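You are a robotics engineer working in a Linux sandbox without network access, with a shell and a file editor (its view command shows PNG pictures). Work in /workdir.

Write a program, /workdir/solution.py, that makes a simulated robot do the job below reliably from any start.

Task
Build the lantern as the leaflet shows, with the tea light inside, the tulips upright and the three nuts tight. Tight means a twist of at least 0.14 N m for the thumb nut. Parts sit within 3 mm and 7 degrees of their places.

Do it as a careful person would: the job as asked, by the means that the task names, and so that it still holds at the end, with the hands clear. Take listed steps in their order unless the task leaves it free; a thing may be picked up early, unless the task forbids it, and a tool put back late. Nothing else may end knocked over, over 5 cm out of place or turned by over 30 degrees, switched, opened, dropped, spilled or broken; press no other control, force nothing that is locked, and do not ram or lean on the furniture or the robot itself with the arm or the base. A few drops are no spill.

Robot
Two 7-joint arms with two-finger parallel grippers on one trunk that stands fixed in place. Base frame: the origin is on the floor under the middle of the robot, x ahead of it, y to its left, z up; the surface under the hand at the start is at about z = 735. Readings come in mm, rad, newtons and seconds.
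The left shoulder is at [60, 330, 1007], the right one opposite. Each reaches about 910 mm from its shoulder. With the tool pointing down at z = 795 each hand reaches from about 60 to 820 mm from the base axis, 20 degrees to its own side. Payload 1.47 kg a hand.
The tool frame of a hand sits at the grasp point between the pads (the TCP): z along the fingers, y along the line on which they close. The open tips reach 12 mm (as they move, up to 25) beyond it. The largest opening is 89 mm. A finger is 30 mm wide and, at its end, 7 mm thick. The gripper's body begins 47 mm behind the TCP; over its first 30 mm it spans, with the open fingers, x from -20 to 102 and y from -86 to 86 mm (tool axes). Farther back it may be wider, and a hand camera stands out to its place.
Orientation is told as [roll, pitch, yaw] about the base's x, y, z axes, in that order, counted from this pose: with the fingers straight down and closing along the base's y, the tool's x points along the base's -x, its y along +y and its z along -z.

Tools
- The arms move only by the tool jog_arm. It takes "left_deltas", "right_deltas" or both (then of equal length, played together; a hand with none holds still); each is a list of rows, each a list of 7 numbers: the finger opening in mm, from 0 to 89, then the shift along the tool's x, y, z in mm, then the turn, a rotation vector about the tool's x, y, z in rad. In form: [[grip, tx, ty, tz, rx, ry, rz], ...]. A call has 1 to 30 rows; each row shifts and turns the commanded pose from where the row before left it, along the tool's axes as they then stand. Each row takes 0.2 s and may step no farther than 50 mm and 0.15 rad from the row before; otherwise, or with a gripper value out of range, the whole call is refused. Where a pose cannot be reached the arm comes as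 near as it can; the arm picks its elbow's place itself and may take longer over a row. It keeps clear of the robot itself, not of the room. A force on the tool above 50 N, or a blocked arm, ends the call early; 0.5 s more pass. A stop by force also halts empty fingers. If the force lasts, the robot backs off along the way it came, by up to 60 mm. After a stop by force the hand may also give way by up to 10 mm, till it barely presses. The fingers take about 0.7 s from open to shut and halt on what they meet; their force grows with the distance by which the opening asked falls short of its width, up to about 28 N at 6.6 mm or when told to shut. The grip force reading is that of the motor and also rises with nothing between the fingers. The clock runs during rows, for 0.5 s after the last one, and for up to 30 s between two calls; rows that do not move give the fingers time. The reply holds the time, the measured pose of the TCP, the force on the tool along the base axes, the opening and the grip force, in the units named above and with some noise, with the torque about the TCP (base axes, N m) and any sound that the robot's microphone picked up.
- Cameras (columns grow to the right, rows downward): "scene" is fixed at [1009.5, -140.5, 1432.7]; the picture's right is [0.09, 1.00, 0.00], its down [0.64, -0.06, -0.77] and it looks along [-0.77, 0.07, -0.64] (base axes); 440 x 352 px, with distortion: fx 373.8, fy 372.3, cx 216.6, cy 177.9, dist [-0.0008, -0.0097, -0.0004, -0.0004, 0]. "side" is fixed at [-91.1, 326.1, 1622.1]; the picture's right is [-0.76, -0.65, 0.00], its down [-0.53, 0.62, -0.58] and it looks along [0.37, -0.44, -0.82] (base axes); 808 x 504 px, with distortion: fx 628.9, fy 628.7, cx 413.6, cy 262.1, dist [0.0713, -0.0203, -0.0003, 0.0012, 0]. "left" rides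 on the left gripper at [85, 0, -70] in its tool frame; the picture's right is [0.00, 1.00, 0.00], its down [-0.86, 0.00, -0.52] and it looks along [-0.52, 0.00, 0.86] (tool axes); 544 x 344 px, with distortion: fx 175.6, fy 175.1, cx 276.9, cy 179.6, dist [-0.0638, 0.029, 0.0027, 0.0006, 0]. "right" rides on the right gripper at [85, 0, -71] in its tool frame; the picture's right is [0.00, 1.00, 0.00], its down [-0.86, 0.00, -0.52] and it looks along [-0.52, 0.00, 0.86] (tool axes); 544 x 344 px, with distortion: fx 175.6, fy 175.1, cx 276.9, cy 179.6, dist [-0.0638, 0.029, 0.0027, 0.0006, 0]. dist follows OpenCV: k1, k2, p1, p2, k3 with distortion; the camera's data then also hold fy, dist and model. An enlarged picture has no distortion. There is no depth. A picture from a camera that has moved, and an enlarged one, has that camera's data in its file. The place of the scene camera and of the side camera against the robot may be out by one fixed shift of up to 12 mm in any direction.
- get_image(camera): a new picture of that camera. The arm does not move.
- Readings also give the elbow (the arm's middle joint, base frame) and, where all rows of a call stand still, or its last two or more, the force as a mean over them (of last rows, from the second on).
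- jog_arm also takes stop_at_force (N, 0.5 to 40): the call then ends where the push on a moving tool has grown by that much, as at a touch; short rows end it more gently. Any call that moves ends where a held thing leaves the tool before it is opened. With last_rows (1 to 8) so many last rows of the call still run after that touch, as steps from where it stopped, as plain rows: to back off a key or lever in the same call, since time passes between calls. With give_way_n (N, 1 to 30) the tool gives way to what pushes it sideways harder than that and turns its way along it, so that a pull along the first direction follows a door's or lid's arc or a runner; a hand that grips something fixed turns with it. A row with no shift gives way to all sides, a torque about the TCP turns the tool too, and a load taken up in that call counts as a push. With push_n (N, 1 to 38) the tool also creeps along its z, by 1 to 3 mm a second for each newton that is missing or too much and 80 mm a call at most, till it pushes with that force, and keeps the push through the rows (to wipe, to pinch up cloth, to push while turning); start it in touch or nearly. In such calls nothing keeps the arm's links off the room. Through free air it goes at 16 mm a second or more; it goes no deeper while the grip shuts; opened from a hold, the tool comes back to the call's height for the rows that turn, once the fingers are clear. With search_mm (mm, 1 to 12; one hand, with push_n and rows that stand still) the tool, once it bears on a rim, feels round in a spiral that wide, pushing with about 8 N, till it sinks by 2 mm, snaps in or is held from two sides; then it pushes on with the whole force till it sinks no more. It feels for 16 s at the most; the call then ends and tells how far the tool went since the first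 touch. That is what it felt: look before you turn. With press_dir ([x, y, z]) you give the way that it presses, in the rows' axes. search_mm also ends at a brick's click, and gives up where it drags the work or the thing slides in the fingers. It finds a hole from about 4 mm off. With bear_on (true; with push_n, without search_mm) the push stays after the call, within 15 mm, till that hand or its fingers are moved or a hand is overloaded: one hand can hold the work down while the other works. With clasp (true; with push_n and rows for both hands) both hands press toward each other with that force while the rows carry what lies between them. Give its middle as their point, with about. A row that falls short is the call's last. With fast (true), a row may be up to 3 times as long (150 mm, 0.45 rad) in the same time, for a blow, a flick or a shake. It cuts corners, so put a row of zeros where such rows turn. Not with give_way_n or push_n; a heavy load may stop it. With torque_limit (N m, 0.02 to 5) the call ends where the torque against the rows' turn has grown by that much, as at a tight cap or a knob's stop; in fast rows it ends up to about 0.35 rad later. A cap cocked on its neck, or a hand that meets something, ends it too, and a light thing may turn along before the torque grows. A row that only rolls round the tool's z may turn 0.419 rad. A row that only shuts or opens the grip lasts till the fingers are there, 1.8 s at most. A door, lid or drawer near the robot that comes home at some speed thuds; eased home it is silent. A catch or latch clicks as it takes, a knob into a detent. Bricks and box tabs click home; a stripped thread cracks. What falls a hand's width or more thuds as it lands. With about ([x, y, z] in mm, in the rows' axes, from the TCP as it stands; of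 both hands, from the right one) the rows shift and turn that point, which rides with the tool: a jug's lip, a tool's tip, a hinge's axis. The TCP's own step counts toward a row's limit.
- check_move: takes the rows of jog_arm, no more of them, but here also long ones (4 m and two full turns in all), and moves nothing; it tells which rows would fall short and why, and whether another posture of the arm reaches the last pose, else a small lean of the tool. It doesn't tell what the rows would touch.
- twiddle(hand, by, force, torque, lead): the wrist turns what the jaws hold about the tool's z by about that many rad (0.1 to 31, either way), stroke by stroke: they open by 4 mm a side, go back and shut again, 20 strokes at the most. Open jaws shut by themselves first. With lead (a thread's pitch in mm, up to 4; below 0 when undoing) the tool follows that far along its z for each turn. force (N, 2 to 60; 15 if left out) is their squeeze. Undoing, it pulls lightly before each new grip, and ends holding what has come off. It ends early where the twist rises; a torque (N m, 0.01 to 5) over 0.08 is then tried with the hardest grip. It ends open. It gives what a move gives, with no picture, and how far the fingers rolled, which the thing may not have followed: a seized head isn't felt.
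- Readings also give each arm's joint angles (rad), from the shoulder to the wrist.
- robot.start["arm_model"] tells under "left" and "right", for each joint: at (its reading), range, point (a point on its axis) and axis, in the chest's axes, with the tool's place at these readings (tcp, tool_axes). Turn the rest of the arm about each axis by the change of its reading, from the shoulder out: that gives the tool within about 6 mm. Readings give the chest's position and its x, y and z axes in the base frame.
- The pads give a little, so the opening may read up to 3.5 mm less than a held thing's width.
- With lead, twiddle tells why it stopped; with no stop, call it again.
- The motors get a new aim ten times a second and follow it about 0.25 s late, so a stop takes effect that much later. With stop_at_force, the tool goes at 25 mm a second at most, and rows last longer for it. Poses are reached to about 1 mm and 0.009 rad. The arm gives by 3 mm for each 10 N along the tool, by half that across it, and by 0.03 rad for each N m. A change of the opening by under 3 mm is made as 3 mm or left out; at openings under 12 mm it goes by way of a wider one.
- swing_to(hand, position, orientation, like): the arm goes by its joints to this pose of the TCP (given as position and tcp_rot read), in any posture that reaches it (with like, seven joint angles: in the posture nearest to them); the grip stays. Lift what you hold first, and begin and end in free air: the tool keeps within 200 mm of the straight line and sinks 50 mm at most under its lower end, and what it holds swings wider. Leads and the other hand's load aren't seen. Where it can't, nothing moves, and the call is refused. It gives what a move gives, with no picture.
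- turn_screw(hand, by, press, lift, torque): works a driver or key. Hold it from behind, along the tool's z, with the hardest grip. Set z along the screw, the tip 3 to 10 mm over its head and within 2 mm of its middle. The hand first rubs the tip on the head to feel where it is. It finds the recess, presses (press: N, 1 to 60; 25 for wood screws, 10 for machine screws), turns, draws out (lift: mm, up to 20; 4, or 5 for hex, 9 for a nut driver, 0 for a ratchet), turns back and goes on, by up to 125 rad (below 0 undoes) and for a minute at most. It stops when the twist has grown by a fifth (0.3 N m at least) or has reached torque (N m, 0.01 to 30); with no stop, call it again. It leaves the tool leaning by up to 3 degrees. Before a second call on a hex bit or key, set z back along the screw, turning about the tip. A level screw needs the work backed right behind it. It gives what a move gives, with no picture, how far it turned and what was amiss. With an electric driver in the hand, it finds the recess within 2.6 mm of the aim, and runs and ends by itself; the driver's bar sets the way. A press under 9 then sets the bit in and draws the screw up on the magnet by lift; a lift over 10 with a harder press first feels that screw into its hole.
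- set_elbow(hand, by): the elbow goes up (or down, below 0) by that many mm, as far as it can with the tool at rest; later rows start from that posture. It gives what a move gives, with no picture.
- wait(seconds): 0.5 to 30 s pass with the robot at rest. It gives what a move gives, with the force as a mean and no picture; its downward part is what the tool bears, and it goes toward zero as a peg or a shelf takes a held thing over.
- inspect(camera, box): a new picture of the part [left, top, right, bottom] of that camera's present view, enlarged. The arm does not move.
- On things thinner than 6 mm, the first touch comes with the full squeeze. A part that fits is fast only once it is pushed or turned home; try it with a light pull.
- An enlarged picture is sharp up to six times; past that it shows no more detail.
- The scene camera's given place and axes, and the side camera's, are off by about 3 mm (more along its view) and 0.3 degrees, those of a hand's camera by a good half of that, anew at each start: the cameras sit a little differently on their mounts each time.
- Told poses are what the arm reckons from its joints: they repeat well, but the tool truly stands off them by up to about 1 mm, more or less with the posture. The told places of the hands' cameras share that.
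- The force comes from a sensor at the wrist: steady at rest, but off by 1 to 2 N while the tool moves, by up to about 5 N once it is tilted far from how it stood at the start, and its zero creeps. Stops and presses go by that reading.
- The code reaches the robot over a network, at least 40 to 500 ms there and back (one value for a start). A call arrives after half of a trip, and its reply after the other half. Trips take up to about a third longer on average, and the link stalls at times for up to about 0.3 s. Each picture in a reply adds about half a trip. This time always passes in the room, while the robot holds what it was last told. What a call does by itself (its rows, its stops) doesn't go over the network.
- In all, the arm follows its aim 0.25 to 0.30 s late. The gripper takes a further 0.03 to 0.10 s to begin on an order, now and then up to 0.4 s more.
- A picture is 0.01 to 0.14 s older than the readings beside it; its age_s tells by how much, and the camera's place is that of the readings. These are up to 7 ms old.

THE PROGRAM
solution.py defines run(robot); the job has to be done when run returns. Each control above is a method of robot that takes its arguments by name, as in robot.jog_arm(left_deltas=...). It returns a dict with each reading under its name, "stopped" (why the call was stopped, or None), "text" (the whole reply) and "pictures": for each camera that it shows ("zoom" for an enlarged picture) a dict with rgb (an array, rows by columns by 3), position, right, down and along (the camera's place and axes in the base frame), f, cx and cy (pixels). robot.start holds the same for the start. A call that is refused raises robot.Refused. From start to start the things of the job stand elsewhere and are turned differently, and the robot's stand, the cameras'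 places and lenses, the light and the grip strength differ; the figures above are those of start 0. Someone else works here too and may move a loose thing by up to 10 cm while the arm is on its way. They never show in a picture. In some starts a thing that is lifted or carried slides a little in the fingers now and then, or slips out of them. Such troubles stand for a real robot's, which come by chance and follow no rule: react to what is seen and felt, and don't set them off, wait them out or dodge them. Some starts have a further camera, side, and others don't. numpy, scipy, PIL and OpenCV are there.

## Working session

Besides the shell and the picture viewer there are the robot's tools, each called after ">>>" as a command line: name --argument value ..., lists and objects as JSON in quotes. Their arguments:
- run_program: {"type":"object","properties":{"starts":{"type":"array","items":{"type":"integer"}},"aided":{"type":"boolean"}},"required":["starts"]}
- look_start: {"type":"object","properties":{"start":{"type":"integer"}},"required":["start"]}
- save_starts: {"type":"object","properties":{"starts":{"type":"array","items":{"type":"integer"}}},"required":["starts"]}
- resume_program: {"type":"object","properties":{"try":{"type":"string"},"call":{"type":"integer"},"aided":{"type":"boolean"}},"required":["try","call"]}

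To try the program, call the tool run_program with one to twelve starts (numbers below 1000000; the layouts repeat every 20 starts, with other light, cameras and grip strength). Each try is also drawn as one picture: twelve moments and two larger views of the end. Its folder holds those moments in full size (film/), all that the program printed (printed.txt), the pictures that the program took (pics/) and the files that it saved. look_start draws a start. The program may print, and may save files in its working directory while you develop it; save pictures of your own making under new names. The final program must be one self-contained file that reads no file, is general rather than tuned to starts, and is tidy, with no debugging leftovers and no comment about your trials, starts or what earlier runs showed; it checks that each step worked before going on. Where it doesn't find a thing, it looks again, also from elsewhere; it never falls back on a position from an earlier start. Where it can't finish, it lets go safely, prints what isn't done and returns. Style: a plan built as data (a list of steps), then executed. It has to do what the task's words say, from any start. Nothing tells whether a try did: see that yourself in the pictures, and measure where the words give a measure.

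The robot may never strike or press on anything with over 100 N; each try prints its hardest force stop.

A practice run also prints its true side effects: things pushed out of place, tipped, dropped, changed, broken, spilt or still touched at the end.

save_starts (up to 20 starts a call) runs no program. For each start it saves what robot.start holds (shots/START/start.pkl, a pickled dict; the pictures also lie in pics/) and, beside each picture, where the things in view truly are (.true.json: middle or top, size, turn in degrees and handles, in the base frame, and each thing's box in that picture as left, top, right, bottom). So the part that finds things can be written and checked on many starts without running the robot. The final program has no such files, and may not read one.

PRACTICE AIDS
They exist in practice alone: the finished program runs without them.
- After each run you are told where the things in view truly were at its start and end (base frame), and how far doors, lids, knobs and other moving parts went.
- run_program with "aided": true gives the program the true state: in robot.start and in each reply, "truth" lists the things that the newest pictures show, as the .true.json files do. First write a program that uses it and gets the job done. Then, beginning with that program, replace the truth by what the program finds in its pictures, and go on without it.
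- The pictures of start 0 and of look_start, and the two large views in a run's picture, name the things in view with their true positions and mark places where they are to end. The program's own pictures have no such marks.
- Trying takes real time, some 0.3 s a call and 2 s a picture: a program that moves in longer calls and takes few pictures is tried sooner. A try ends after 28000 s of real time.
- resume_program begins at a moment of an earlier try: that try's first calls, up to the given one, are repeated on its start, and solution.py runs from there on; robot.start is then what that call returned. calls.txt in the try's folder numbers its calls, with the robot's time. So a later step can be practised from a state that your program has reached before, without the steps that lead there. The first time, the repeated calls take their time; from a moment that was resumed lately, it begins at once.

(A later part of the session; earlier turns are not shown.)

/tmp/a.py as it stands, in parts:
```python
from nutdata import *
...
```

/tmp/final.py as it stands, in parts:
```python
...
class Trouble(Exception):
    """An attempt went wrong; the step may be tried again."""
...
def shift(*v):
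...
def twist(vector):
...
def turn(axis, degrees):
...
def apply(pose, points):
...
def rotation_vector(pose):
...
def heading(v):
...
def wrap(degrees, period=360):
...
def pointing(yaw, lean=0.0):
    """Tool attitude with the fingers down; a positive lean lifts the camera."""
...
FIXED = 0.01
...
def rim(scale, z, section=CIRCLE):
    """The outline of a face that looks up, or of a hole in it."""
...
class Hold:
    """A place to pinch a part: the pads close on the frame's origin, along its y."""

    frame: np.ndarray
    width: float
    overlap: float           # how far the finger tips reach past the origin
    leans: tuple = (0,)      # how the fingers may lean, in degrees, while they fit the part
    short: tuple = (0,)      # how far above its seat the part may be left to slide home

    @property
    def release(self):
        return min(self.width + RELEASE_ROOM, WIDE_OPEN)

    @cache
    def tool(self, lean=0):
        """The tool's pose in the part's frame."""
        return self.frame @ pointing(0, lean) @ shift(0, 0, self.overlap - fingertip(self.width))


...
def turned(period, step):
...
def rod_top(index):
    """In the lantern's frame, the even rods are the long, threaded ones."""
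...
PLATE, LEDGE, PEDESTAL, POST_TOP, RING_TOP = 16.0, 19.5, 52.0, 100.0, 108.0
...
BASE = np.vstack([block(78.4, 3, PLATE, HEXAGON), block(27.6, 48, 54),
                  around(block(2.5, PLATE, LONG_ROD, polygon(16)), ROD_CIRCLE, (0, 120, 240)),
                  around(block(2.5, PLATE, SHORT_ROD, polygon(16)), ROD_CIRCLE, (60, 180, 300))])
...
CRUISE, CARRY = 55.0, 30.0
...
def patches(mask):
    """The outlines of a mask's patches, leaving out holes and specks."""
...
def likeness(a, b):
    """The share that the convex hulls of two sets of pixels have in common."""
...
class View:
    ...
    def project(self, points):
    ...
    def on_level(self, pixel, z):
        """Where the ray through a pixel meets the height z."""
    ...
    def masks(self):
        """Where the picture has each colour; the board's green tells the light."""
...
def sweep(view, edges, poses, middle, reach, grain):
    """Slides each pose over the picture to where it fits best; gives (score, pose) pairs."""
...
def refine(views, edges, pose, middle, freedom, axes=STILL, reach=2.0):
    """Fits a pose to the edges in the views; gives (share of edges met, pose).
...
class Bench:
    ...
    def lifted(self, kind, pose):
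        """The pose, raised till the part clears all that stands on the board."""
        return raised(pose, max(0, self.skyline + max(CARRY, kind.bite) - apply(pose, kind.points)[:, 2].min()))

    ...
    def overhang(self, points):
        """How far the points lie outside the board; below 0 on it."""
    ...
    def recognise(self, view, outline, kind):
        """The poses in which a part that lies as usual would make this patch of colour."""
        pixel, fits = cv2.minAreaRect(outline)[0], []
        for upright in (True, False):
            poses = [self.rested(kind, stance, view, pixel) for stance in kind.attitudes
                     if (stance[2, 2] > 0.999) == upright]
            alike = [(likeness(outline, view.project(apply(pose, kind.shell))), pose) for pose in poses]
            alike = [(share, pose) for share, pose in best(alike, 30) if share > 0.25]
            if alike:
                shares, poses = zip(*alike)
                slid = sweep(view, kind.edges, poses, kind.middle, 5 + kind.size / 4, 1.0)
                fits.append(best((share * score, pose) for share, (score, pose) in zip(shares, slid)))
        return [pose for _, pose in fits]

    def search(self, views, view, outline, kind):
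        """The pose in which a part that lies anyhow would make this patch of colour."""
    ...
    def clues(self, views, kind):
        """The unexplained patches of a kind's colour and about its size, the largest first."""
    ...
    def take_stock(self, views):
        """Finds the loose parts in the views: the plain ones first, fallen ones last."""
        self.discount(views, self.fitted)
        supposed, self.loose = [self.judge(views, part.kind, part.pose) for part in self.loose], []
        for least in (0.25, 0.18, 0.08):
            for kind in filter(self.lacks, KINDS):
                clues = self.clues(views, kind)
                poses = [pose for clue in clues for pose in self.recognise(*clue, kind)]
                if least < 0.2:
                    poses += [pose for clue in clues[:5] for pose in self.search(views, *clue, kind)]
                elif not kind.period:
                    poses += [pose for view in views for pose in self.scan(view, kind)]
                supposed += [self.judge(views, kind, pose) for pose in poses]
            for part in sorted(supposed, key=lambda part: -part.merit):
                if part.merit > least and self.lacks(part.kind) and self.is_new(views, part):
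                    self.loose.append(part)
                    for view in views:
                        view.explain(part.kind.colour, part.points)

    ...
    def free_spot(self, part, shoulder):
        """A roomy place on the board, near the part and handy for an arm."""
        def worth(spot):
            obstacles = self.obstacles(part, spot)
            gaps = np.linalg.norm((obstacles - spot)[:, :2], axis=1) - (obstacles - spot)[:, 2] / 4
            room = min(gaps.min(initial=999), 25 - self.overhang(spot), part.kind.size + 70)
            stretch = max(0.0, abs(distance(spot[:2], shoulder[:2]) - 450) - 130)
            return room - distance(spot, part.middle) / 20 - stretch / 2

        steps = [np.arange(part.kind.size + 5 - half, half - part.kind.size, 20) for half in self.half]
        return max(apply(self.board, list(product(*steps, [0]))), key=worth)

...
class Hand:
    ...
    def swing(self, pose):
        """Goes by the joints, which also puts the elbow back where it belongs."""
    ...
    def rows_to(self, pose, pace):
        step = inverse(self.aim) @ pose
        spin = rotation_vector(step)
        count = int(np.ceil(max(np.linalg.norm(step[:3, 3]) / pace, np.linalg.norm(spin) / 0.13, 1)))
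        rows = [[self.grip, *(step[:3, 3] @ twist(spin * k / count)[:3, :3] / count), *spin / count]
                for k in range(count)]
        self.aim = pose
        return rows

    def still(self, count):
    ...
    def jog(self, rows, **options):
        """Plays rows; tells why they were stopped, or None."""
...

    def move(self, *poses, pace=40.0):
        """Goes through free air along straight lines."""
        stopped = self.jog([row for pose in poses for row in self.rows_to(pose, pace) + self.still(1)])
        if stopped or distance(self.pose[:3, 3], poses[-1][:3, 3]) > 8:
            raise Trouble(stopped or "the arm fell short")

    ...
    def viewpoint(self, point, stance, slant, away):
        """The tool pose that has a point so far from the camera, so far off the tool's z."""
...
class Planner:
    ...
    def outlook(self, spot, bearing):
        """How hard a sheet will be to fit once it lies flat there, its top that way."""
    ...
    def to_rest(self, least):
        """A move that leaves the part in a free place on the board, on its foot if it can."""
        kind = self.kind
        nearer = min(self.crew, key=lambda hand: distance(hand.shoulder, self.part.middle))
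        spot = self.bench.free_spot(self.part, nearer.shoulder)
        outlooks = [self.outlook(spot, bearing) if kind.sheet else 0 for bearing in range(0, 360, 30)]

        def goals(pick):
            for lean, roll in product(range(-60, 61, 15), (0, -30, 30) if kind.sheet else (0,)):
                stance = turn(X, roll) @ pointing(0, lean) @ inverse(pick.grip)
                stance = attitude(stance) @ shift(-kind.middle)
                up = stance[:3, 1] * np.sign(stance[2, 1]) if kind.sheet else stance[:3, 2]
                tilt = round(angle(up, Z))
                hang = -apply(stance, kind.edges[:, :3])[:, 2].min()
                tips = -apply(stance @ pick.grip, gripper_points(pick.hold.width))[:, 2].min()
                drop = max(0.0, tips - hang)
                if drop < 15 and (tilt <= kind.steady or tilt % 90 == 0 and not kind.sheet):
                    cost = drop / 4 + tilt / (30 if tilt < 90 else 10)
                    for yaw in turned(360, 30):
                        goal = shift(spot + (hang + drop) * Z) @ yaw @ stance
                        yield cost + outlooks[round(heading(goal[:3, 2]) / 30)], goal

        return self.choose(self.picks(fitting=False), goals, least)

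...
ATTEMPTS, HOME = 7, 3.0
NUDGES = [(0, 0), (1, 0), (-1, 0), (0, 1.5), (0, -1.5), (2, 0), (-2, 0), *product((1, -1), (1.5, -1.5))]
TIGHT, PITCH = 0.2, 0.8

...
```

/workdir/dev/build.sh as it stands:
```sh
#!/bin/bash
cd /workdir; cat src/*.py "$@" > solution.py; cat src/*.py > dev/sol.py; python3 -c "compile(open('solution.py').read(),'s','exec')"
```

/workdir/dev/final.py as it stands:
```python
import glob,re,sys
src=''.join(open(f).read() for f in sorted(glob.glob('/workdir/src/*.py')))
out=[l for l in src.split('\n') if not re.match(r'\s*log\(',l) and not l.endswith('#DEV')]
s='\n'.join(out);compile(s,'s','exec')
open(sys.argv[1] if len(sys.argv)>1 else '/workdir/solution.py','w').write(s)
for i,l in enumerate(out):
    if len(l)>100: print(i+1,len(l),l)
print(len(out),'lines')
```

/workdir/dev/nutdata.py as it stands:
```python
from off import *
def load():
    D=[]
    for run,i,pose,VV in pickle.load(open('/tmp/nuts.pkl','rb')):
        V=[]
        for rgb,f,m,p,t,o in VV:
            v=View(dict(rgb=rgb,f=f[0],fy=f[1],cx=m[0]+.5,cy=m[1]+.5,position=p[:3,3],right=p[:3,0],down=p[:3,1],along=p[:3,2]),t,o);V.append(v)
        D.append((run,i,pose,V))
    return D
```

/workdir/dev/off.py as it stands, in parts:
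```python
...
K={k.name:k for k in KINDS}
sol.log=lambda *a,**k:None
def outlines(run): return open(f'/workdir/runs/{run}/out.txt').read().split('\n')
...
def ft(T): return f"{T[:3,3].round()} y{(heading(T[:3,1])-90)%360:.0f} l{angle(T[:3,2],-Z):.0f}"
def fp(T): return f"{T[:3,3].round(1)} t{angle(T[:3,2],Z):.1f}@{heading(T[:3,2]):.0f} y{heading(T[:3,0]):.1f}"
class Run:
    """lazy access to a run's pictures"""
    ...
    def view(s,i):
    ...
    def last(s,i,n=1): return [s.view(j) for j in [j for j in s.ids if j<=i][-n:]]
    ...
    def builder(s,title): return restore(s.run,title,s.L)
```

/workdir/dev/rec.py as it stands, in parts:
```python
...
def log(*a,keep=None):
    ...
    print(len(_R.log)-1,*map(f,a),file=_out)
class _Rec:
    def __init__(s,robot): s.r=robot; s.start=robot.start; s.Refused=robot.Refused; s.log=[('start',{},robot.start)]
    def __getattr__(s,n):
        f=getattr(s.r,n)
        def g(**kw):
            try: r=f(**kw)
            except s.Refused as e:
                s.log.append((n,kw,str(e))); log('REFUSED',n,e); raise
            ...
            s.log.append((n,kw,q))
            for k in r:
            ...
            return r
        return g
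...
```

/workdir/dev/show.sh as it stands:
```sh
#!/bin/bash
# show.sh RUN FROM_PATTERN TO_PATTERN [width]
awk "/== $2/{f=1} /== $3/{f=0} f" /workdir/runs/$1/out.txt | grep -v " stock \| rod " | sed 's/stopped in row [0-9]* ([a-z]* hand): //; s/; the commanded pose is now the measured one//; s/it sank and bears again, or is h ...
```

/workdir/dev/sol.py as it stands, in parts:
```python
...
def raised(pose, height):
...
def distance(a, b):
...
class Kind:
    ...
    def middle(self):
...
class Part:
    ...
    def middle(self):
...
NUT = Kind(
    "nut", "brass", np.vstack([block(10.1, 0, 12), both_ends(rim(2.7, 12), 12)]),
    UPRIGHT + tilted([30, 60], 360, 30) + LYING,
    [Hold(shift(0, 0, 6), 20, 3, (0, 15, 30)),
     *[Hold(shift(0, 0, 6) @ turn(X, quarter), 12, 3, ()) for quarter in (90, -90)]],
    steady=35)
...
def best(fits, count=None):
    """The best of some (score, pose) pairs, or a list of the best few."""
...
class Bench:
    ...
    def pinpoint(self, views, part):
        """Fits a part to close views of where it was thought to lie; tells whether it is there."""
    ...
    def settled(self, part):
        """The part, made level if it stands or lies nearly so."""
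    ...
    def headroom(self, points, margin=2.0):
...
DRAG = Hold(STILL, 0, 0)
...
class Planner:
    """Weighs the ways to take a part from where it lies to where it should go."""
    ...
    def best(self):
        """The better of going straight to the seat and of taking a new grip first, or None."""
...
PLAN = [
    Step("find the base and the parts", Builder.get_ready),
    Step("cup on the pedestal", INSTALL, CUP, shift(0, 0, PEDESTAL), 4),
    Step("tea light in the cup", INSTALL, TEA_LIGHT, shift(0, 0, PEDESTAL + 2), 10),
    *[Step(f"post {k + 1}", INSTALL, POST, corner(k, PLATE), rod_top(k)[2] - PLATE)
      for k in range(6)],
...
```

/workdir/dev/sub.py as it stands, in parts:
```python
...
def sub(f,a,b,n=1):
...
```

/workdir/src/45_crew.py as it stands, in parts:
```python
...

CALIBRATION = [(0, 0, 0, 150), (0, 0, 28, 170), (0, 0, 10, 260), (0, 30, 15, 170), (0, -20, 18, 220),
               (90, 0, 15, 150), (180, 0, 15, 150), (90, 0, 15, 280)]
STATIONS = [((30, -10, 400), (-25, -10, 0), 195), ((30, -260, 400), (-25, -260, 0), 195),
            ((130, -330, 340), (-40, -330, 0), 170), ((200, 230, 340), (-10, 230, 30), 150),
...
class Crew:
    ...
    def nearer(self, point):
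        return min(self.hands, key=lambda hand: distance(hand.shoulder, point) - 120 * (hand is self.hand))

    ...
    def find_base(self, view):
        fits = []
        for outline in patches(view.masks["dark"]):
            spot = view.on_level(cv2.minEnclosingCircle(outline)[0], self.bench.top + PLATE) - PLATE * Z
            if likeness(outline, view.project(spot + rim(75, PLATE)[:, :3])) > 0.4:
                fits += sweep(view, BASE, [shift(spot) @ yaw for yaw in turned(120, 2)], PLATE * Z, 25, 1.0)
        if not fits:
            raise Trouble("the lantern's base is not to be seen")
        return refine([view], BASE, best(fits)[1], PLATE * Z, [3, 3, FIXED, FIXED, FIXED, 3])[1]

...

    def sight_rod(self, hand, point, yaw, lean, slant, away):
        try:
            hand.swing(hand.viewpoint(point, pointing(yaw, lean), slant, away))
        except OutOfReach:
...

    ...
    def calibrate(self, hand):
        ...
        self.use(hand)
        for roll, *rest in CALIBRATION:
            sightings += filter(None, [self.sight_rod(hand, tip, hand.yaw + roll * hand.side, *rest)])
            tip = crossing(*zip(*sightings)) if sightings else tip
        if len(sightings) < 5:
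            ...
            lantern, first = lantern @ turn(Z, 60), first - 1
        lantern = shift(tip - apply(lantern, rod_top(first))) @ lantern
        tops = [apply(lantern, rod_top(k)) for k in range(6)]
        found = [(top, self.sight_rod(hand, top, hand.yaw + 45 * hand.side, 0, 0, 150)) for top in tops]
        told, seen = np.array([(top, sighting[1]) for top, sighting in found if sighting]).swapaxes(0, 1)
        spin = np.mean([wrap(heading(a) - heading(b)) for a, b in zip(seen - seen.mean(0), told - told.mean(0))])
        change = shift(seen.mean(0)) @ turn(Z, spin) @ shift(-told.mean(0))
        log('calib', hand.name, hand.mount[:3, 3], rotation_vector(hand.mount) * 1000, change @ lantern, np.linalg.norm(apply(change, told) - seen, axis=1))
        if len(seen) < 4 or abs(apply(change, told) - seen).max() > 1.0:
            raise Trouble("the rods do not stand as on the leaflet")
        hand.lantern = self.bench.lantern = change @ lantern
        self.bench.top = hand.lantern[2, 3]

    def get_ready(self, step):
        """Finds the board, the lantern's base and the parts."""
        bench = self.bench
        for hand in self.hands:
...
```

```bash
cd /workdir; sed -i 's/^sol.log=lambda \*a,\*\*k:None/sol.log=lambda *a,**k:None;sol.true_offset=lambda *a:""/' dev/off.py; timeout 500 dev/py /tmp/a.py | tail -n +2
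```

```text
False [ 371.6 -346.4  748.5] t3.0@29 y-0.0
right True 0.6 0 [ 373. -346.  776.] y210 l3 -> [416. -33. 888.] y255 l0 [416.3 -33.  860. ] t0.0@90 y-104.9 0.3
```

```bash
cd /workdir; cat > /tmp/a.py <<'E'
from nutdata import *
D=load();run,i,p,V=D[35];print(run,i,fp(p));print([l for l in outlines(run) if l.startswith(f'{i} ') or '== nut' in l][:6])
R=Run('016_start13');B=R.builder('nut 2 on its rod');print([(q.kind.name,q.middle.round()) for q in B.bench.loose])
sol.log=lambda *a,**k:print(*[fp(x) if getattr(x,'shape',0)==(4,4) else x for x in a])
part=min(B.bench.loose,key=lambda q:distance(q.middle,p[:3,3]));print(B.bench.pinpoint(R.last(i,2),part),fp(part.pose))
E
timeout 500 dev/py /tmp/a.py
```

```text
016_start13 714 [262.5 -63.6 734.5] t1.3@-57 y-0.0
['652 == nut 1 on its rod 1222', '687 == nut 1 on its rod 1270', '714 measure nut 0.57 0.92 <[262.5 -63.6 734.5] tilt1.3@-57 yaw-0.0> moved [1.6 1.0 -0.6] ', '747 == nut 2 on its rod 1383', '786 == nut 3 on its rod 1463', '818 == nut 1 tight 1513']
[('roof', array([ 497., -419.,  767.])), ('nut', array([ 372., -346.,  755.])), ('nut', array([ 516., -317.,  755.]))]
measure nut 0.0 0.0 [ 388.9 -354.   732.4] t0.0@0 y0.0 moved [ 17.05  -7.82 -16.09] 
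False [ 371.6 -346.4  748.5] t3.0@29 y-0.0
```

```bash
cd /workdir; cat > /tmp/a.py <<'E'
from nutdata import *
R=Run('016_start13');B=R.builder('nut 1 on its rod')
part=min(B.bench.loose,key=lambda q:distance(q.middle,[262,-63,735]));print(B.bench.pinpoint(R.last(714,2),part),fp(part.pose))
step=[s for s in PLAN if s.title=='nut 1 on its rod'][0]
for k in range(4):
    t=time.time();m=Planner(B.bench,B.hands,part,step.seat,[]).best()
    print(m.hand.name,m.fitting,round(m.cost,1),(NUT.holds+[DRAG]).index(m.hold),ft(m.origin@m.grip),'->',ft(m.goal@m.grip),fp(m.goal),round(time.time()-t,1))
    if m.fitting: break
    part.pose=B.bench.settled(Part(NUT,m.goal)).pose;part.pose=raised(part.pose,-B.bench.headroom(part.points))
E
timeout 500 dev/py /tmp/a.py
```

```text
False [ 280.8 -197.5  746.7] t2.9@-43 y0.1
right True 1.5 0 [ 282. -198.  775.] y240 l3 -> [470.  60. 888.] y255 l0 [469.9  60.  860. ] t0.0@90 y-104.9 1.2
```

```bash
cd /workdir; sed -i 's/\[262,-63,735\]));print/[262,-63,735]));part.pose=shift(261,-64,735);print/' /tmp/a.py; timeout 500 dev/py /tmp/a.py
```

```text
True [262.6 -63.8 746.4] t179.3@133 y132.5
left False 17.2 0 [247. -63. 762.] y178 l60 -> [ 312. -115.  776.] y330 l30 [ 324.9 -122.7  760.4] t90.0@-30 y-29.3 1.2
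right False 4.2 0 [ 338. -131.  777.] y150 l30 -> [ 336. -137.  776.] y300 l30 [ 331.6 -128.3  752.3] t30.0@120 y-60.0 8.0
left True 1.4 0 [ 325. -117.  777.] y120 l30 -> [471.  58. 889.] y105 l0 [470.5  59.7 860.3] t0.0@90 y104.9 0.9
```

```bash
cd /workdir; cat > /tmp/p.py <<'E'
PLAN=[s for s in PLAN if s.title.startswith(('find',)) or 'on its rod' in s.title]
_cd=countersink_down;_flip=[True]
def countersink_down(views,pose):
    p=_cd(views,pose)
    if p[2,2]<-.9: _flip[0]=False
    log('countersink',p,_flip[0])
    return p@NUT.flip if _flip[0] else p
E
dev/build.sh dev/rec.py /tmp/p.py
```

```text
(no output)
```

>>> run_program --starts '[13,16]' --aided true

```text
start 13: the program ran to its end; ended at 1363 s after 630 calls; force stops 0; side effects: none; picture: runs/018_start13/film.png
truly, at the start (base frame, mm): candle cup middle [367.0, -143.0, 753.0], turned -164.0 degrees; tea light middle [294.0, -19.0, 757.0], turned -92.0 degrees; corner post middle [330.0, 128.0, 789.0], turned -90.0 degrees; corner post middle [350.0, 178.0, 789.0], turned -90.0 degrees; corner post middle [415.0, 128.0, 789.0], turned -90.0 degrees; corner post middle [435.0, 178.0, 789.0], turned -90.0 degrees; corner post middle [500.0, 128.0, 789.0], turned -90.0 degrees; corner post middle [520.0, 178.0, 789.0], turned -90.0 degrees; blue tulip panel middle [336.0, 248.0, 786.0], turned -90.0 degrees; yellow tulip panel middle [356.0, 328.0, 786.0], turned -90.0 degrees; blue tulip panel middle [441.0, 328.0, 786.0], turned -90.0 degrees; yellow tulip panel middle [421.0, 248.0, 786.0], turned -90.0 degrees; blue tulip panel middle [506.0, 248.0, 786.0], turned -90.0 degrees; yellow tulip panel middle [526.0, 328.0, 786.0], turned -90.0 degrees; top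 ring middle [476.0, -214.0, 751.0], turned 92.0 degrees; lantern roof middle [496.0, -418.0, 769.0], turned -4.0 degrees
truly, at the end (base frame, mm): candle cup middle [367.0, -143.0, 753.0], turned -164.0 degrees; tea light middle [294.0, -19.0, 757.0], turned -92.0 degrees; corner post middle [330.0, 128.0, 789.0], turned -90.0 degrees; corner post middle [350.0, 178.0, 789.0], turned -90.0 degrees; corner post middle [415.0, 128.0, 789.0], turned -90.0 degrees; corner post middle [435.0, 178.0, 789.0], turned -90.0 degrees; corner post middle [500.0, 128.0, 789.0], turned -90.0 degrees; corner post middle [520.0, 178.0, 789.0], turned -90.0 degrees; blue tulip panel middle [336.0, 248.0, 786.0], turned -90.0 degrees; yellow tulip panel middle [356.0, 328.0, 786.0], turned -90.0 degrees; blue tulip panel middle [441.0, 328.0, 786.0], turned -90.0 degrees; yellow tulip panel middle [421.0, 248.0, 786.0], turned -90.0 degrees; blue tulip panel middle [506.0, 248.0, 786.0], turned -90.0 degrees; yellow tulip panel middle [526.0, 328.0, 786.0], turned -90.0 degrees; top ring middle [476.0, -214.0, 751.0], turned 92.0 degrees; lantern roof middle [496.0, -418.0, 769.0], turned -4.0 degrees
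nut 1 on its rod: it does not come to lie well
nut 1 on its rod: it slipped out of the fingers
nut 1 on its rod: it does not come to lie well

start 16: the program ran to its end; ended at 766 s after 428 calls; force stops 0; side effects: none; picture: runs/018_start16/film.png
truly, at the start (base frame, mm): candle cup middle [380.0, -152.0, 753.0], turned -90.0 degrees; tea light middle [345.0, -30.0, 757.0], turned 87.0 degrees; corner post middle [380.0, 128.0, 789.0], turned -90.0 degrees; corner post middle [400.0, 178.0, 789.0], turned -90.0 degrees; corner post middle [465.0, 128.0, 789.0], turned -90.0 degrees; corner post middle [485.0, 178.0, 789.0], turned -90.0 degrees; corner post middle [550.0, 128.0, 789.0], turned -90.0 degrees; corner post middle [570.0, 178.0, 789.0], turned -90.0 degrees; blue tulip panel middle [386.0, 248.0, 786.0], turned -90.0 degrees; yellow tulip panel middle [406.0, 328.0, 786.0], turned -90.0 degrees; blue tulip panel middle [491.0, 328.0, 786.0], turned -90.0 degrees; yellow tulip panel middle [471.0, 248.0, 786.0], turned -90.0 degrees; blue tulip panel middle [556.0, 248.0, 786.0], turned -90.0 degrees; yellow tulip panel middle [576.0, 328.0, 786.0], turned -90.0 degrees; top ring middle [530.0, -197.0, 751.0], turned -90.0 degrees; lantern roof middle [522.0, -428.0, 767.0], turned -39.0 degrees
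truly, at the end (base frame, mm): candle cup middle [380.0, -152.0, 753.0], turned -90.0 degrees; tea light middle [345.0, -30.0, 757.0], turned 87.0 degrees; corner post middle [380.0, 128.0, 789.0], turned -90.0 degrees; corner post middle [400.0, 178.0, 789.0], turned -90.0 degrees; corner post middle [465.0, 128.0, 789.0], turned -90.0 degrees; corner post middle [485.0, 178.0, 789.0], turned -90.0 degrees; corner post middle [550.0, 128.0, 789.0], turned -90.0 degrees; corner post middle [570.0, 178.0, 789.0], turned -90.0 degrees; blue tulip panel middle [386.0, 248.0, 786.0], turned -90.0 degrees; yellow tulip panel middle [406.0, 328.0, 786.0], turned -90.0 degrees; blue tulip panel middle [491.0, 328.0, 786.0], turned -90.0 degrees; yellow tulip panel middle [471.0, 248.0, 786.0], turned -90.0 degrees; blue tulip panel middle [556.0, 248.0, 786.0], turned -90.0 degrees; yellow tulip panel middle [576.0, 328.0, 786.0], turned -90.0 degrees; top ring middle [530.0, -197.0, 751.0], turned -90.0 degrees; lantern roof middle [522.0, -428.0, 767.0], turned -39.0 degrees
nut 1 on its rod: it does not come to lie well
```

```bash
cd /workdir; for s in 13 16; do echo "--- $s"; dev/show.sh 018_start$s "nut 1" zzz 150 | grep -v "last look\| countersink" | sed 's/ moved//; s/ yaw[-0-9.]*> \[/> [/' | head -$([ $s = 13 ] && echo 64 || echo 60); done
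```

```text
--- 13
122 measure nut 0.68 0.98 <[282.1 -197.9 759] yaw360 lean-1/0> [0.8 -0.4 -0.5] 
126 pick left <[283.5 -182.5 774.1] yaw83 lean60/-1> hold 0 40.00 cost 16.80 to <[319.3 -227.4 776.2] yaw300 lean-30/0>
130 grip 19.50 [0 -0.3 0.5] [0.1 0.3 -0.1]
135 rest <[326.8 -240.4 760.6] tilt90@-60 yaw-64.3> tool <[319.7 -227.6 776.6] yaw300 lean-30/-0> 0.35
146 measure nut 0.73 0.97 <[516 -316 759.4] yaw360 lean1/1> [0.3 -0.1 -1.1] 
149 pick right <[516.2 -316.4 775.4] yaw244 lean1/-1> hold 0 40.00 cost 18.19 to <[429.5 -325.9 775.1] yaw210 lean0/-0>
153 grip 20.80 [-0.3 -0.1 0] [-0.3 -0.8 0.1]
158 rest <[429.5 -325.9 759.1] yaw210 lean-0/-0> tool <[429.7 -326.2 775.7] yaw210 lean-0/0> 0.47
168 measure nut 0.74 0.97 <[371.9 -345.5 759.7] yaw0 lean-0/1> [0.4 0.1 0] 
171 pick right <[371.8 -345.7 775.7] yaw216 lean1/-0> hold 0 40.00 cost 19.02 to <[329.5 -345.6 775.1] yaw210 lean0/0>
175 grip 20.80 [-0.4 -0.2 0.1] [-0 -0.2 -0.6]
180 rest <[329.5 -345.6 759.1] yaw210 lean-0/0> tool <[329.7 -345.5 774.8] yaw210 lean0/-0> 0.33
190 measure nut 0.37 0.96 <[333.6 -251.4 757] tilt93.9@120> [0.8 -0.6 -4] 
193 pick right <[325.8 -237.8 777.4] yaw300 lean-34/0> hold 0 40.00 cost 5.07 to <[337 -258.1 776.2] yaw300 lean30/-0>
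197 grip 19.50 [-0.3 -0.2 0.2] [0.1 0.1 1]
202 rest <[331.3 -248.2 753.2] tilt30@120 yaw-60> tool <[337.4 -258.4 776.3] yaw300 lean30/-0> -0.77
212 measure nut 0.58 0.96 <[331.6 -248.7 759.4] yaw360 lean0/3> [1.7 -2.9 -4.9] 
215 pick right <[325.1 -235 774.6] yaw115 lean57/-1> hold 0 40.00 cost 17.18 to <[347.5 -235.4 776.2] yaw210 lean-30/0>
219 grip 19.20 [-0.2 0.4 0.3] [-0.4 -0.5 0.2]
224 rest <[335 -242.6 760.4] tilt90@-150 yaw-78.8> tool <[347.8 -234.7 776.4] yaw210 lean-30/-0> 0.15
234 measure nut 0.46 0.99 <[332.4 -244.4 756.7] tilt89.9@-149> [-2.5 -1.8 -3.7] 
237 pick right <[332.2 -244.5 777.9] yaw211 lean-15/-0> hold 0 40.00 cost 9.95 to <[332.6 -240.7 778.4] yaw240 lean-15/-0>
241 grip 19.20 [-0.4 0.1 0.1] [0.1 -0 -0]
246 rest <[332.8 -240.4 757.2] tilt90@-120 yaw55.2> tool <[332.2 -241 777.9] yaw240 lean-15/0> -0.53
250 TROUBLE it does not come to lie well None <[337.5 -231.5 921.7] yaw240 lean-15/0>
282 measure nut 0.66 0.72 <[430.3 -327 759.4] yaw360 lean2/1> [-0.3 0.4 0] 
285 pick right <[430.9 -327.1 775.4] yaw224 lean-1/-2> hold 0 40.00 cost 18.26 to <[409.2 -326.2 775.1] yaw210 lean0/0>
289 grip 19.20 [-0.6 0.1 0.2] [-0.7 0.2 -0.8]
294 rest <[409.2 -326.2 759.1] yaw210 lean-0/-0> tool <[410.3 -325.7 774.3] yaw210 lean0/0> -0.03
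304 measure nut 0.44 0.98 <[333.1 -241.3 757.2] tilt90.2@-120> [0.7 1.3 1] 
307 pick right <[333.2 -253.9 780.9] yaw240 lean29/-15> hold 0 30.00 cost 6.64 to <[329.5 -227 776.2] yaw270 lean-30/0>
311 grip 19.20 [0.3 -0.4 1.8] [-0.2 -0.9 0.7]
312 TROUBLE it slipped out of the fingers the held thing left the tool <[332.7 -254 805.9] yaw240 lean29/-15>
345 measure nut 0.48 0.97 <[330.3 -346.4 759.2] yaw0 lean2/2> [0.5 0.1 0] 
348 pick right <[339.6 -334.3 774.9] yaw56 lean59/3> hold 0 40.00 cost 17.52 to <[348 -334 776.2] yaw210 lean-30/-0>
352 grip 19.50 [0.1 0.5 0.8] [0.2 0 0.4]
357 rest <[334.6 -341.8 760.8] tilt90@-150 yaw-149.7> tool <[348.2 -333.8 776.3] yaw210 lean-30/0> -0.40
367 measure nut 0.48 1.00 <[322.4 -239.2 756.3] tilt89.8@-127> [1 0.9 1.7] 
370 pick right <[321.8 -250.9 780.9] yaw233 lean29/-15> hold 0 30.00 cost 8.62 to <[347 -254.8 776.2] yaw150 lean-30/0>
374 grip 19.50 [-0.4 -0.2 0.4] [-0.2 -0.3 0.5]
379 rest <[332.2 -246.3 755.1] tilt30@150 yaw150> tool <[347.9 -254.9 776.2] yaw150 lean-30/-0> -0.37
389 measure nut 0.56 0.79 <[337 -249.8 758.8] yaw341 lean0/-1> [7.3 -5.1 -7.5] 
392 pick right <[337.1 -249.5 774.8] yaw246 lean-1/-0> hold 0 40.00 cost 19.08 to <[329.6 -244.8 775.1] yaw210 lean0/0>
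396 grip 19.50 [-0.2 -0.3 0.2] [-0.4 0.1 -0.6]
401 rest <[329.6 -244.8 759.1] yaw210 lean-0/-0> tool <[329.9 -244.6 774.4] yaw210 lean0/-0> -0.13
411 measure nut 0.46 0.97 <[330.6 -245.4 759.2] yaw63 lean-1/-1> [1.1 -0.6 0.1] 
414 pick right <[330.2 -245.6 775.2] yaw280 lean0/2> hold 0 40.00 cost 19.69 to <[329.6 -244.8 775.1] yaw150 lean0/0>
418 grip 21.10 [-0.6 -0.2 0.2] [-0.4 -0.2 -0.4]
423 rest <[329.6 -244.8 759.1] yaw150 lean-0/-0> tool <[329.7 -244.8 775] yaw150 lean0/0> 0.26
433 measure nut 0.44 0.75 <[331.3 -245.9 760.1] yaw122 lean3/14> [0.6 -2.2 1.1] 
436 pick right <[328.9 -252.3 778.5] yaw59 lean-31/4> hold 0 40.00 cost 17.82 to <[348.9 -255.9 775.4] yaw330 lean45/0>
440 grip 21.10 [-0.5 -0.3 0] [-0.2 0.3 -0.7]
445 rest <[334.8 -247.8 764.3] tilt90@150 yaw172.5> tool <[348.5 -255.6 775.3] yaw330 lean45/0> 0.22
455 measure nut 0.53 0.98 <[340.3 -246.6 756] tilt90.7@150> [5.4 1.2 -8.4] 
458 pick right <[331.4 -233.5 782] yaw330 lean-44/-15> hold 0 40.00 cost 6.41 to <[329.6 -264.4 777.7] yaw270 lean15/-0>
462 floor <[331.1 -232.9 779.9] yaw330 lean-44/-15> [-0.4 0.1 0.4]
465 grip 20.80 [-0.1 0 -0.1] [-1.9 -0.7 -1]
470 rest <[329.6 -247.8 752.1] tilt30@90 yaw-90> tool <[329.8 -262.5 776.3] yaw270 lean15/-0> -0.86
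474 TROUBLE it does not come to lie well None <[329.7 -272.9 921.9] yaw270 lean15/-0>
506 measure nut 0.53 0.98 <[331 -249.5 746.6] tilt2.4@-145> [0.6 0 -0.9] 
511 register 2 [0.3 -0.1 0.4 0.1] 0.03
514 pick right <[330.8 -249.6 774.6] yaw180 lean-0/-0> hold 0 40.00 cost 1.19 to <[469.8 59.9 888.1] yaw255 lean0/-0>
518 grip 20.50 [-0.2 -0.3 0.1] [0.1 0.3 -0]
523 in hand 0.78 [0 0.8 -1.5] [-0.2 -0.1 -0.1] 20.50 
--- 16
122 measure nut 0.65 0.78 <[445.3 -311.9 759.2] yaw360 lean-1/1> [0.5 0.3 0.7] 
125 pick right <[445 -312.4 775.2] yaw219 lean2/-0> hold 0 40.00 cost 18.14 to <[442.9 -324.6 774.3] yaw210 lean0/0>
129 grip 20.30 [0.2 0.3 -0.3] [0.2 -0.2 -0.3]
134 rest <[442.9 -324.6 758.3] yaw210 lean-0/-0> tool <[442.9 -324.4 774.8] yaw210 lean0/-0> 0.78
144 measure nut 0.67 0.98 <[356.4 -349 758.7] yaw360 lean-2/0> [0.7 0.6 0.2] 
147 pick right <[355.8 -349.1 774.7] yaw208 lean2/1> hold 0 40.00 cost 18.79 to <[382.8 -264.7 774.3] yaw240 lean0/0>
151 grip 20.30 [0 0.3 0] [0.4 0.1 -0.3]
156 rest <[382.8 -264.7 758.3] yaw240 lean-0/-0> tool <[382.9 -265.5 774.2] yaw240 lean-0/-0> 0.22
166 measure nut 0.47 0.99 <[382.9 -265.4 758.6] yaw190 lean-0/-2> [0.1 -0.5 0.3] 
169 pick right <[372.7 -254.1 773.8] yaw131 lean58/-1> hold 0 40.00 cost 17.75 to <[393.1 -246.8 775.4] yaw240 lean-30/-0>
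173 grip 20.90 [-0.1 0.6 0.2] [-0 0.1 -0.3]
178 rest <[385.8 -259.5 759.7] tilt90@-120 yaw-139.7> tool <[393.6 -246.9 776.7] yaw240 lean-30/-0> 1.51
188 measure nut 0.40 0.98 <[388 -256 755.5] tilt90.2@-122> [2.1 3.5 -4.2] 
191 pick right <[380.4 -268.5 776.6] yaw238 lean30/-0> hold 0 40.00 cost 4.46 to <[396.9 -264.7 775.4] yaw180 lean-30/-0>
195 grip 19.10 [1.2 0.5 1.2] [0 -0.1 0.2]
200 rest <[385.8 -264.7 752.2] tilt30@-180 yaw180> tool <[396.9 -264.9 776.8] yaw180 lean-30/-0> 1.20
210 measure nut 0.58 0.99 <[389.2 -264.1 758] yaw141 lean-0/-1> [6.5 0.7 -5.4] 
213 pick right <[389.1 -264.5 774] yaw217 lean1/-1> hold 0 40.00 cost 18.84 to <[382.8 -264.7 774.3] yaw300 lean0/0>
217 grip 20.30 [0.1 0.1 -0.1] [-0.3 -0.4 -0.1]
222 rest <[382.8 -264.7 758.3] yaw300 lean-0/0> tool <[382.8 -264.3 773.8] yaw300 lean0/0> -0.37
232 measure nut 0.58 0.98 <[384.1 -264.8 758.9] yaw360 lean1/1> [1.2 0 0.6] 
235 pick right <[376 -258.7 776.1] yaw322 lean-43/0> hold 0 40.00 cost 17.82 to <[402.7 -276.1 774.6] yaw330 lean45/0>
239 grip 20.90 [0.1 0.6 0.4] [0.5 -0.1 -0]
244 rest <[388 -267.7 763.9] tilt90@150 yaw-124.2> tool <[403.2 -276.4 775.7] yaw330 lean45/0> 1.49
248 TROUBLE it does not come to lie well None <[428.1 -290.9 921.3] yaw330 lean45/-0>
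280 measure nut 0.54 0.98 <[442.9 -323.8 746.9] tilt2.4@-119> [0.4 0.5 0.3] 
285 register 2 [-0.1 0.1 0.1 0.1] 0.01
288 pick right <[442.8 -324 774.9] yaw180 lean-0/-0> hold 0 40.00 cost 0.92 to <[520.7 61.6 887.4] yaw255 lean-0/-0>
292 grip 20.90 [0.2 0.4 0.2] [0.2 -0.4 0.2]
297 in hand 0.72 [0.6 0.5 -0.8] [0.3 -0.2 0.1] 20.90 
300 lower True [0.3 0.3 1.1] [0.1 0.5 0.3]
309 check nut 0.61 0.53 [0.2 -0.1 -0.2] [-0.1 0 -0] 
315 measure nut 0.48 0.99 <[390.6 -268.2 756.4] tilt89.9@151> [0.3 0.4 -0.6] 
318 pick right <[376.9 -260.6 776.6] yaw331 lean-30/-0> hold 0 40.00 cost 5.02 to <[381.8 -278.3 775.4] yaw270 lean30/0>
322 grip 19.10 [-0.2 0.6 1.7] [-0.1 -0 0.3]
327 rest <[381.8 -268.7 751.7] tilt30@90 yaw-90> tool <[381.8 -278.7 776.9] yaw270 lean30/-0> 1.21
337 measure nut 0.65 0.97 <[382.2 -268.6 746.6] tilt2.2@-43> [0.6 -3 -4.4] 
344 register 3 [0.2 0.1 0.3 -0.1] 0.05
347 pick right <[382.3 -268.8 774.5] yaw220 lean0/-0> hold 0 40.00 cost 0.42 to <[467.4 -31.4 887.7] yaw255 lean-0/-0>
351 grip 19.70 [0.2 0 0.5] [-0.2 -0.2 0.2]
356 in hand 0.68 [0.6 0.6 -0.8] [-0 0.1 -0.1] 19.70 
359 lower True [0.1 0.3 0.2] [-0.2 -0.1 1]
368 check nut 0.66 0.58 [-0.2 -0.2 0.2] [0.6 -0.1 0] 
374 measure nut 0.45 0.98 <[416.4 -409.9 744.3] tilt89.7@-92> [0.1 0.2 -0.8] 
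377 pick right <[416 -422.8 766.4] yaw88 lean0/-0> hold 0 40.00 cost 8.11 to <[394 -332.3 773.6] yaw120 lean60/0>
381 grip 19.70 [-0.1 0.2 0.4] [-0.1 0.2 0.4]
386 rest <[400.2 -343.1 751.3] tilt30@-60 yaw120> tool <[393.9 -332.8 773.8] yaw120 lean60/-0> -0.10
396 measure nut 0.58 0.98 <[401.5 -342.4 746.9] tilt3@173> [-0.5 3.3 -3.6] 
401 register 2 [-0 -0.6 0.1 0.2] 0.00
404 pick right <[401.2 -342.4 774.8] yaw215 lean0/-0> hold 0 40.00 cost 0.90 to <[574.9 -31.6 887.8] yaw240 lean-0/0>
408 grip 20.00 [0 0.1 0.5] [-0 -0.1 0.4]
413 in hand 0.73 [0.4 0.3 -0.8] [0 0.1 -0] 20.00 
418 lower True [-0.1 0.1 0.9] [-0.1 0.5 0.8]
427 check nut 0.59 0.51 [-0.1 -0 -0.2] [-0 -0.2 -0] 
428 cpu 211.74
```

```bash
cd /workdir
cat > /tmp/e.py <<'E'
from sub import sub
sub('40_moves','tilt / (30 if tilt < 90 else 10)','tilt / (30 if tilt < 90 else 6.5)')
sub('25_bench','''        return raised(pose, max(0, self.skyline + max(CARRY, kind.bite) - apply(pose, kind.points)[:, 2].min()))''','''        lowest = apply(pose, kind.points)[:, 2].min()
        return raised(pose, max(0, self.skyline + max(CARRY, kind.bite) - lowest))''')
sub('25_bench','''            alike = [(likeness(outline, view.project(apply(pose, kind.shell))), pose) for pose in poses]
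''','''            alike = [(likeness(outline, view.project(apply(pose, kind.shell))), pose)
                     for pose in poses]
''')
sub('25_bench','''                slid = sweep(view, kind.edges, poses, kind.middle, 5 + kind.size / 4, 1.0)
                fits.append(best((share * score, pose) for share, (score, pose) in zip(shares, slid)))
        return [pose for _, pose in fits]''','''                slid = sweep(view, kind.edges, poses, kind.middle, 5 + kind.size / 4, 1.0)
                scores, poses = zip(*slid)
                fits.append(poses[np.argmax(np.multiply(shares, scores))])
        return fits''')
sub('25_bench','''                    poses += [pose for clue in clues[:5] for pose in self.search(views, *clue, kind)]''','''                    for clue in clues[:5]:
                        poses += self.search(views, *clue, kind)''')
sub('25_bench','''            room = min(gaps.min(initial=999), 25 - self.overhang(spot), part.kind.size + 70)''','''            room = min(gaps.min(initial=999), 25 - self.overhang(spot), size + 70)''')
sub('25_bench','''        steps = [np.arange(part.kind.size + 5 - half, half - part.kind.size, 20) for half in self.half]''','''        size = part.kind.size
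        steps = [np.arange(size + 5 - half, half - size, 20) for half in self.half]''')
sub('30_hand','''        spin = rotation_vector(step)
        count = int(np.ceil(max(np.linalg.norm(step[:3, 3]) / pace, np.linalg.norm(spin) / 0.13, 1)))
        rows = [[self.grip, *(step[:3, 3] @ twist(spin * k / count)[:3, :3] / count), *spin / count]''','''        way, spin = step[:3, 3], rotation_vector(step)
        count = int(np.ceil(max(np.linalg.norm(way) / pace, np.linalg.norm(spin) / 0.13, 1)))
        rows = [[self.grip, *(way @ twist(spin * k / count)[:3, :3] / count), *spin / count]''')
sub('30_hand','''    def move(self, *poses, pace=40.0):
        """Goes through free air along straight lines."""
        stopped = self.jog([row for pose in poses for row in self.rows_to(pose, pace) + self.still(1)])
        if stopped or distance(self.pose[:3, 3], poses[-1][:3, 3]) > 8:''','''    def move(self, pose, pace=40.0):
        """Goes through free air along a straight line."""
        stopped = self.jog(self.rows_to(pose, pace) + self.still(1))
        if stopped or distance(self.pose[:3, 3], pose[:3, 3]) > 8:''')
sub('30_hand','''    @property
    def force(self):
        return np.array(self.reading[self.name + "_force"], float)

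''','')
sub('/workdir/dev/rec.py','class _Rec:','Hand.force=property(lambda s:np.array(s.reading[s.name+"_force"],float))\nclass _Rec:')
sub('40_moves','''        outlooks = [self.outlook(spot, bearing) if kind.sheet else 0 for bearing in range(0, 360, 30)]''','''        outlooks = [self.outlook(spot, 30 * k) if kind.sheet else 0 for k in range(12)]''')
sub('45_crew','''CALIBRATION = [(0, 0, 0, 150), (0, 0, 28, 170), (0, 0, 10, 260), (0, 30, 15, 170), (0, -20, 18, 220),
               (90, 0, 15, 150), (180, 0, 15, 150), (90, 0, 15, 280)]
''','''# Views of a rod's tip: the hand's roll and lean, the tip's slant and distance from the camera.
CALIBRATION = [(0, 0, 0, 150), (0, 0, 28, 170), (0, 0, 10, 260), (0, 30, 15, 170),
               (0, -20, 18, 220), (90, 0, 15, 150), (180, 0, 15, 150), (90, 0, 15, 280)]
# Views of the bench, in the board's frame: the camera's place, and the ball it looks at.
''')
sub('45_crew','''        return min(self.hands, key=lambda hand: distance(hand.shoulder, point) - 120 * (hand is self.hand))''','''        """The hand for a place; the working hand keeps on unless the other is much nearer."""
        return min(self.hands,
                   key=lambda hand: distance(hand.shoulder, point) - 120 * (hand is self.hand))''')
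sub('45_crew','''        fits = []
        for outline in patches(view.masks["dark"]):
            spot = view.on_level(cv2.minEnclosingCircle(outline)[0], self.bench.top + PLATE) - PLATE * Z
            if likeness(outline, view.project(spot + rim(75, PLATE)[:, :3])) > 0.4:
                fits += sweep(view, BASE, [shift(spot) @ yaw for yaw in turned(120, 2)], PLATE * Z, 25, 1.0)
        if not fits:
            raise Trouble("the lantern's base is not to be seen")
        return refine([view], BASE, best(fits)[1], PLATE * Z, [3, 3, FIXED, FIXED, FIXED, 3])[1]''','''        fits, middle = [], PLATE * Z
        for outline in patches(view.masks["dark"]):
            spot = view.on_level(cv2.minEnclosingCircle(outline)[0], self.bench.top + PLATE)
            if likeness(outline, view.project(spot + rim(75, 0)[:, :3])) > 0.4:
                poses = [shift(spot - middle) @ yaw for yaw in turned(120, 2)]
                fits += sweep(view, BASE, poses, middle, 25, 1.0)
        if not fits:
            raise Trouble("the lantern's base is not to be seen")
        return refine([view], BASE, best(fits)[1], middle, [3, 3, FIXED, FIXED, FIXED, 3])[1]''')
sub('45_crew','''        for roll, *rest in CALIBRATION:
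            sightings += filter(None, [self.sight_rod(hand, tip, hand.yaw + roll * hand.side, *rest)])
''','''        for way in CALIBRATION:
            sightings += filter(None, [self.sight_rod(hand, tip, *way)])
''')
sub('45_crew','''    def sight_rod(self, hand, point, yaw, lean, slant, away):
        try:
            hand.swing(hand.viewpoint(point, pointing(yaw, lean), slant, away))''','''    def sight_rod(self, hand, point, roll, lean, slant, away):
        stance = pointing(hand.yaw + roll * hand.side, lean)
        try:
            hand.swing(hand.viewpoint(point, stance, slant, away))''')
sub('45_crew','''        lantern = shift(tip - apply(lantern, rod_top(first))) @ lantern
        tops = [apply(lantern, rod_top(k)) for k in range(6)]
        found = [(top, self.sight_rod(hand, top, hand.yaw + 45 * hand.side, 0, 0, 150)) for top in tops]
        told, seen = np.array([(top, sighting[1]) for top, sighting in found if sighting]).swapaxes(0, 1)
        spin = np.mean([wrap(heading(a) - heading(b)) for a, b in zip(seen - seen.mean(0), told - told.mean(0))])
        change = shift(seen.mean(0)) @ turn(Z, spin) @ shift(-told.mean(0))
''','''        lantern = shift(tip - apply(lantern, rod_top(first))) @ lantern
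        hand.lantern = self.bench.lantern = self.fit_rods(hand, lantern)
        self.bench.top = hand.lantern[2, 3]

    def fit_rods(self, hand, lantern):
        """The lantern's pose, corrected by a look straight down on each rod."""
        tops = [apply(lantern, rod_top(k)) for k in range(6)]
        found = [(top, self.sight_rod(hand, top, 45, 0, 0, 150)) for top in tops]
        found = [(top, sighting[1]) for top, sighting in found if sighting]
        if len(found) < 4:
            raise Trouble("the rods are not to be seen")
        told, seen = np.swapaxes(found, 0, 1)
        spins = [wrap(heading(b - seen.mean(0)) - heading(a - told.mean(0))) for a, b in found]
        change = shift(seen.mean(0)) @ turn(Z, np.mean(spins)) @ shift(-told.mean(0))
''')
sub('45_crew','''        if len(seen) < 4 or abs(apply(change, told) - seen).max() > 1.0:
            raise Trouble("the rods do not stand as on the leaflet")
        hand.lantern = self.bench.lantern = change @ lantern
        self.bench.top = hand.lantern[2, 3]
''','''        if abs(apply(change, told) - seen).max() > 1.0:
            raise Trouble("the rods do not stand as on the leaflet")
        return change @ lantern
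''')
sub('50_build','''NUDGES = [(0, 0), (1, 0), (-1, 0), (0, 1.5), (0, -1.5), (2, 0), (-2, 0), *product((1, -1), (1.5, -1.5))]''','''NUDGES = [(0, 0), (1, 0), (-1, 0), (0, 1.5), (0, -1.5), (2, 0), (-2, 0),
          *product((1, -1), (1.5, -1.5))]''')
E
dev/py /tmp/e.py; grep -n "\.move(" src/*.py | cut -c1-150; python3 dev/final.py /tmp/final.py; python3 dev/names.py /tmp/final.py; sed -n '/def get_ready/,/def tour/p' src/45_crew.py
```

```text
src/30_hand.py:165:        self.move(shift(self.pose[:3, 3] + (growth - 0.8) * Z) @ stance)
src/30_hand.py:214:        self.move(pose)
src/45_crew.py:37:            hand.move(self.bench.aloft(hand.aim))
src/50_build.py:25:        hand.move(near)
src/50_build.py:59:        hand.move(raised(hand.aim, 25), pace=10)
src/50_build.py:74:        hand.move(hand.placing(self.bench.lifted(hand.load.part.kind, hand.aim @ hand.load.held)))
src/50_build.py:120:        hand.move(hand.aim @ shift(0, 0, -40), pace=15)
src/50_build.py:127:        hand.move(hand.placing(raised(goal, 15 + kind.bite)))
1981 lines
unused ['SLOT', 'THREAD', 'TIGHTEN', 'corner', 'run', 'side']
unused methods []
    def get_ready(self, step):
        """Finds the board, the lantern's base and the parts."""
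        bench = self.bench
        for hand in self.hands:
            with suppress(OutOfReach):
                hand.swing(shift(hand.pose[:3, 3]) @ pointing(hand.yaw))
        bench.find_board([View(self.robot.get_image(camera="scene")["pictures"]["scene"])])
        bench.lantern = self.find_base(self.survey(STATIONS[0]))
        for hand in sorted(self.hands, key=lambda hand: hand is not self.hand):
            self.calibrate(hand)
        self.take_stock()

    def tour(self, stations):
```

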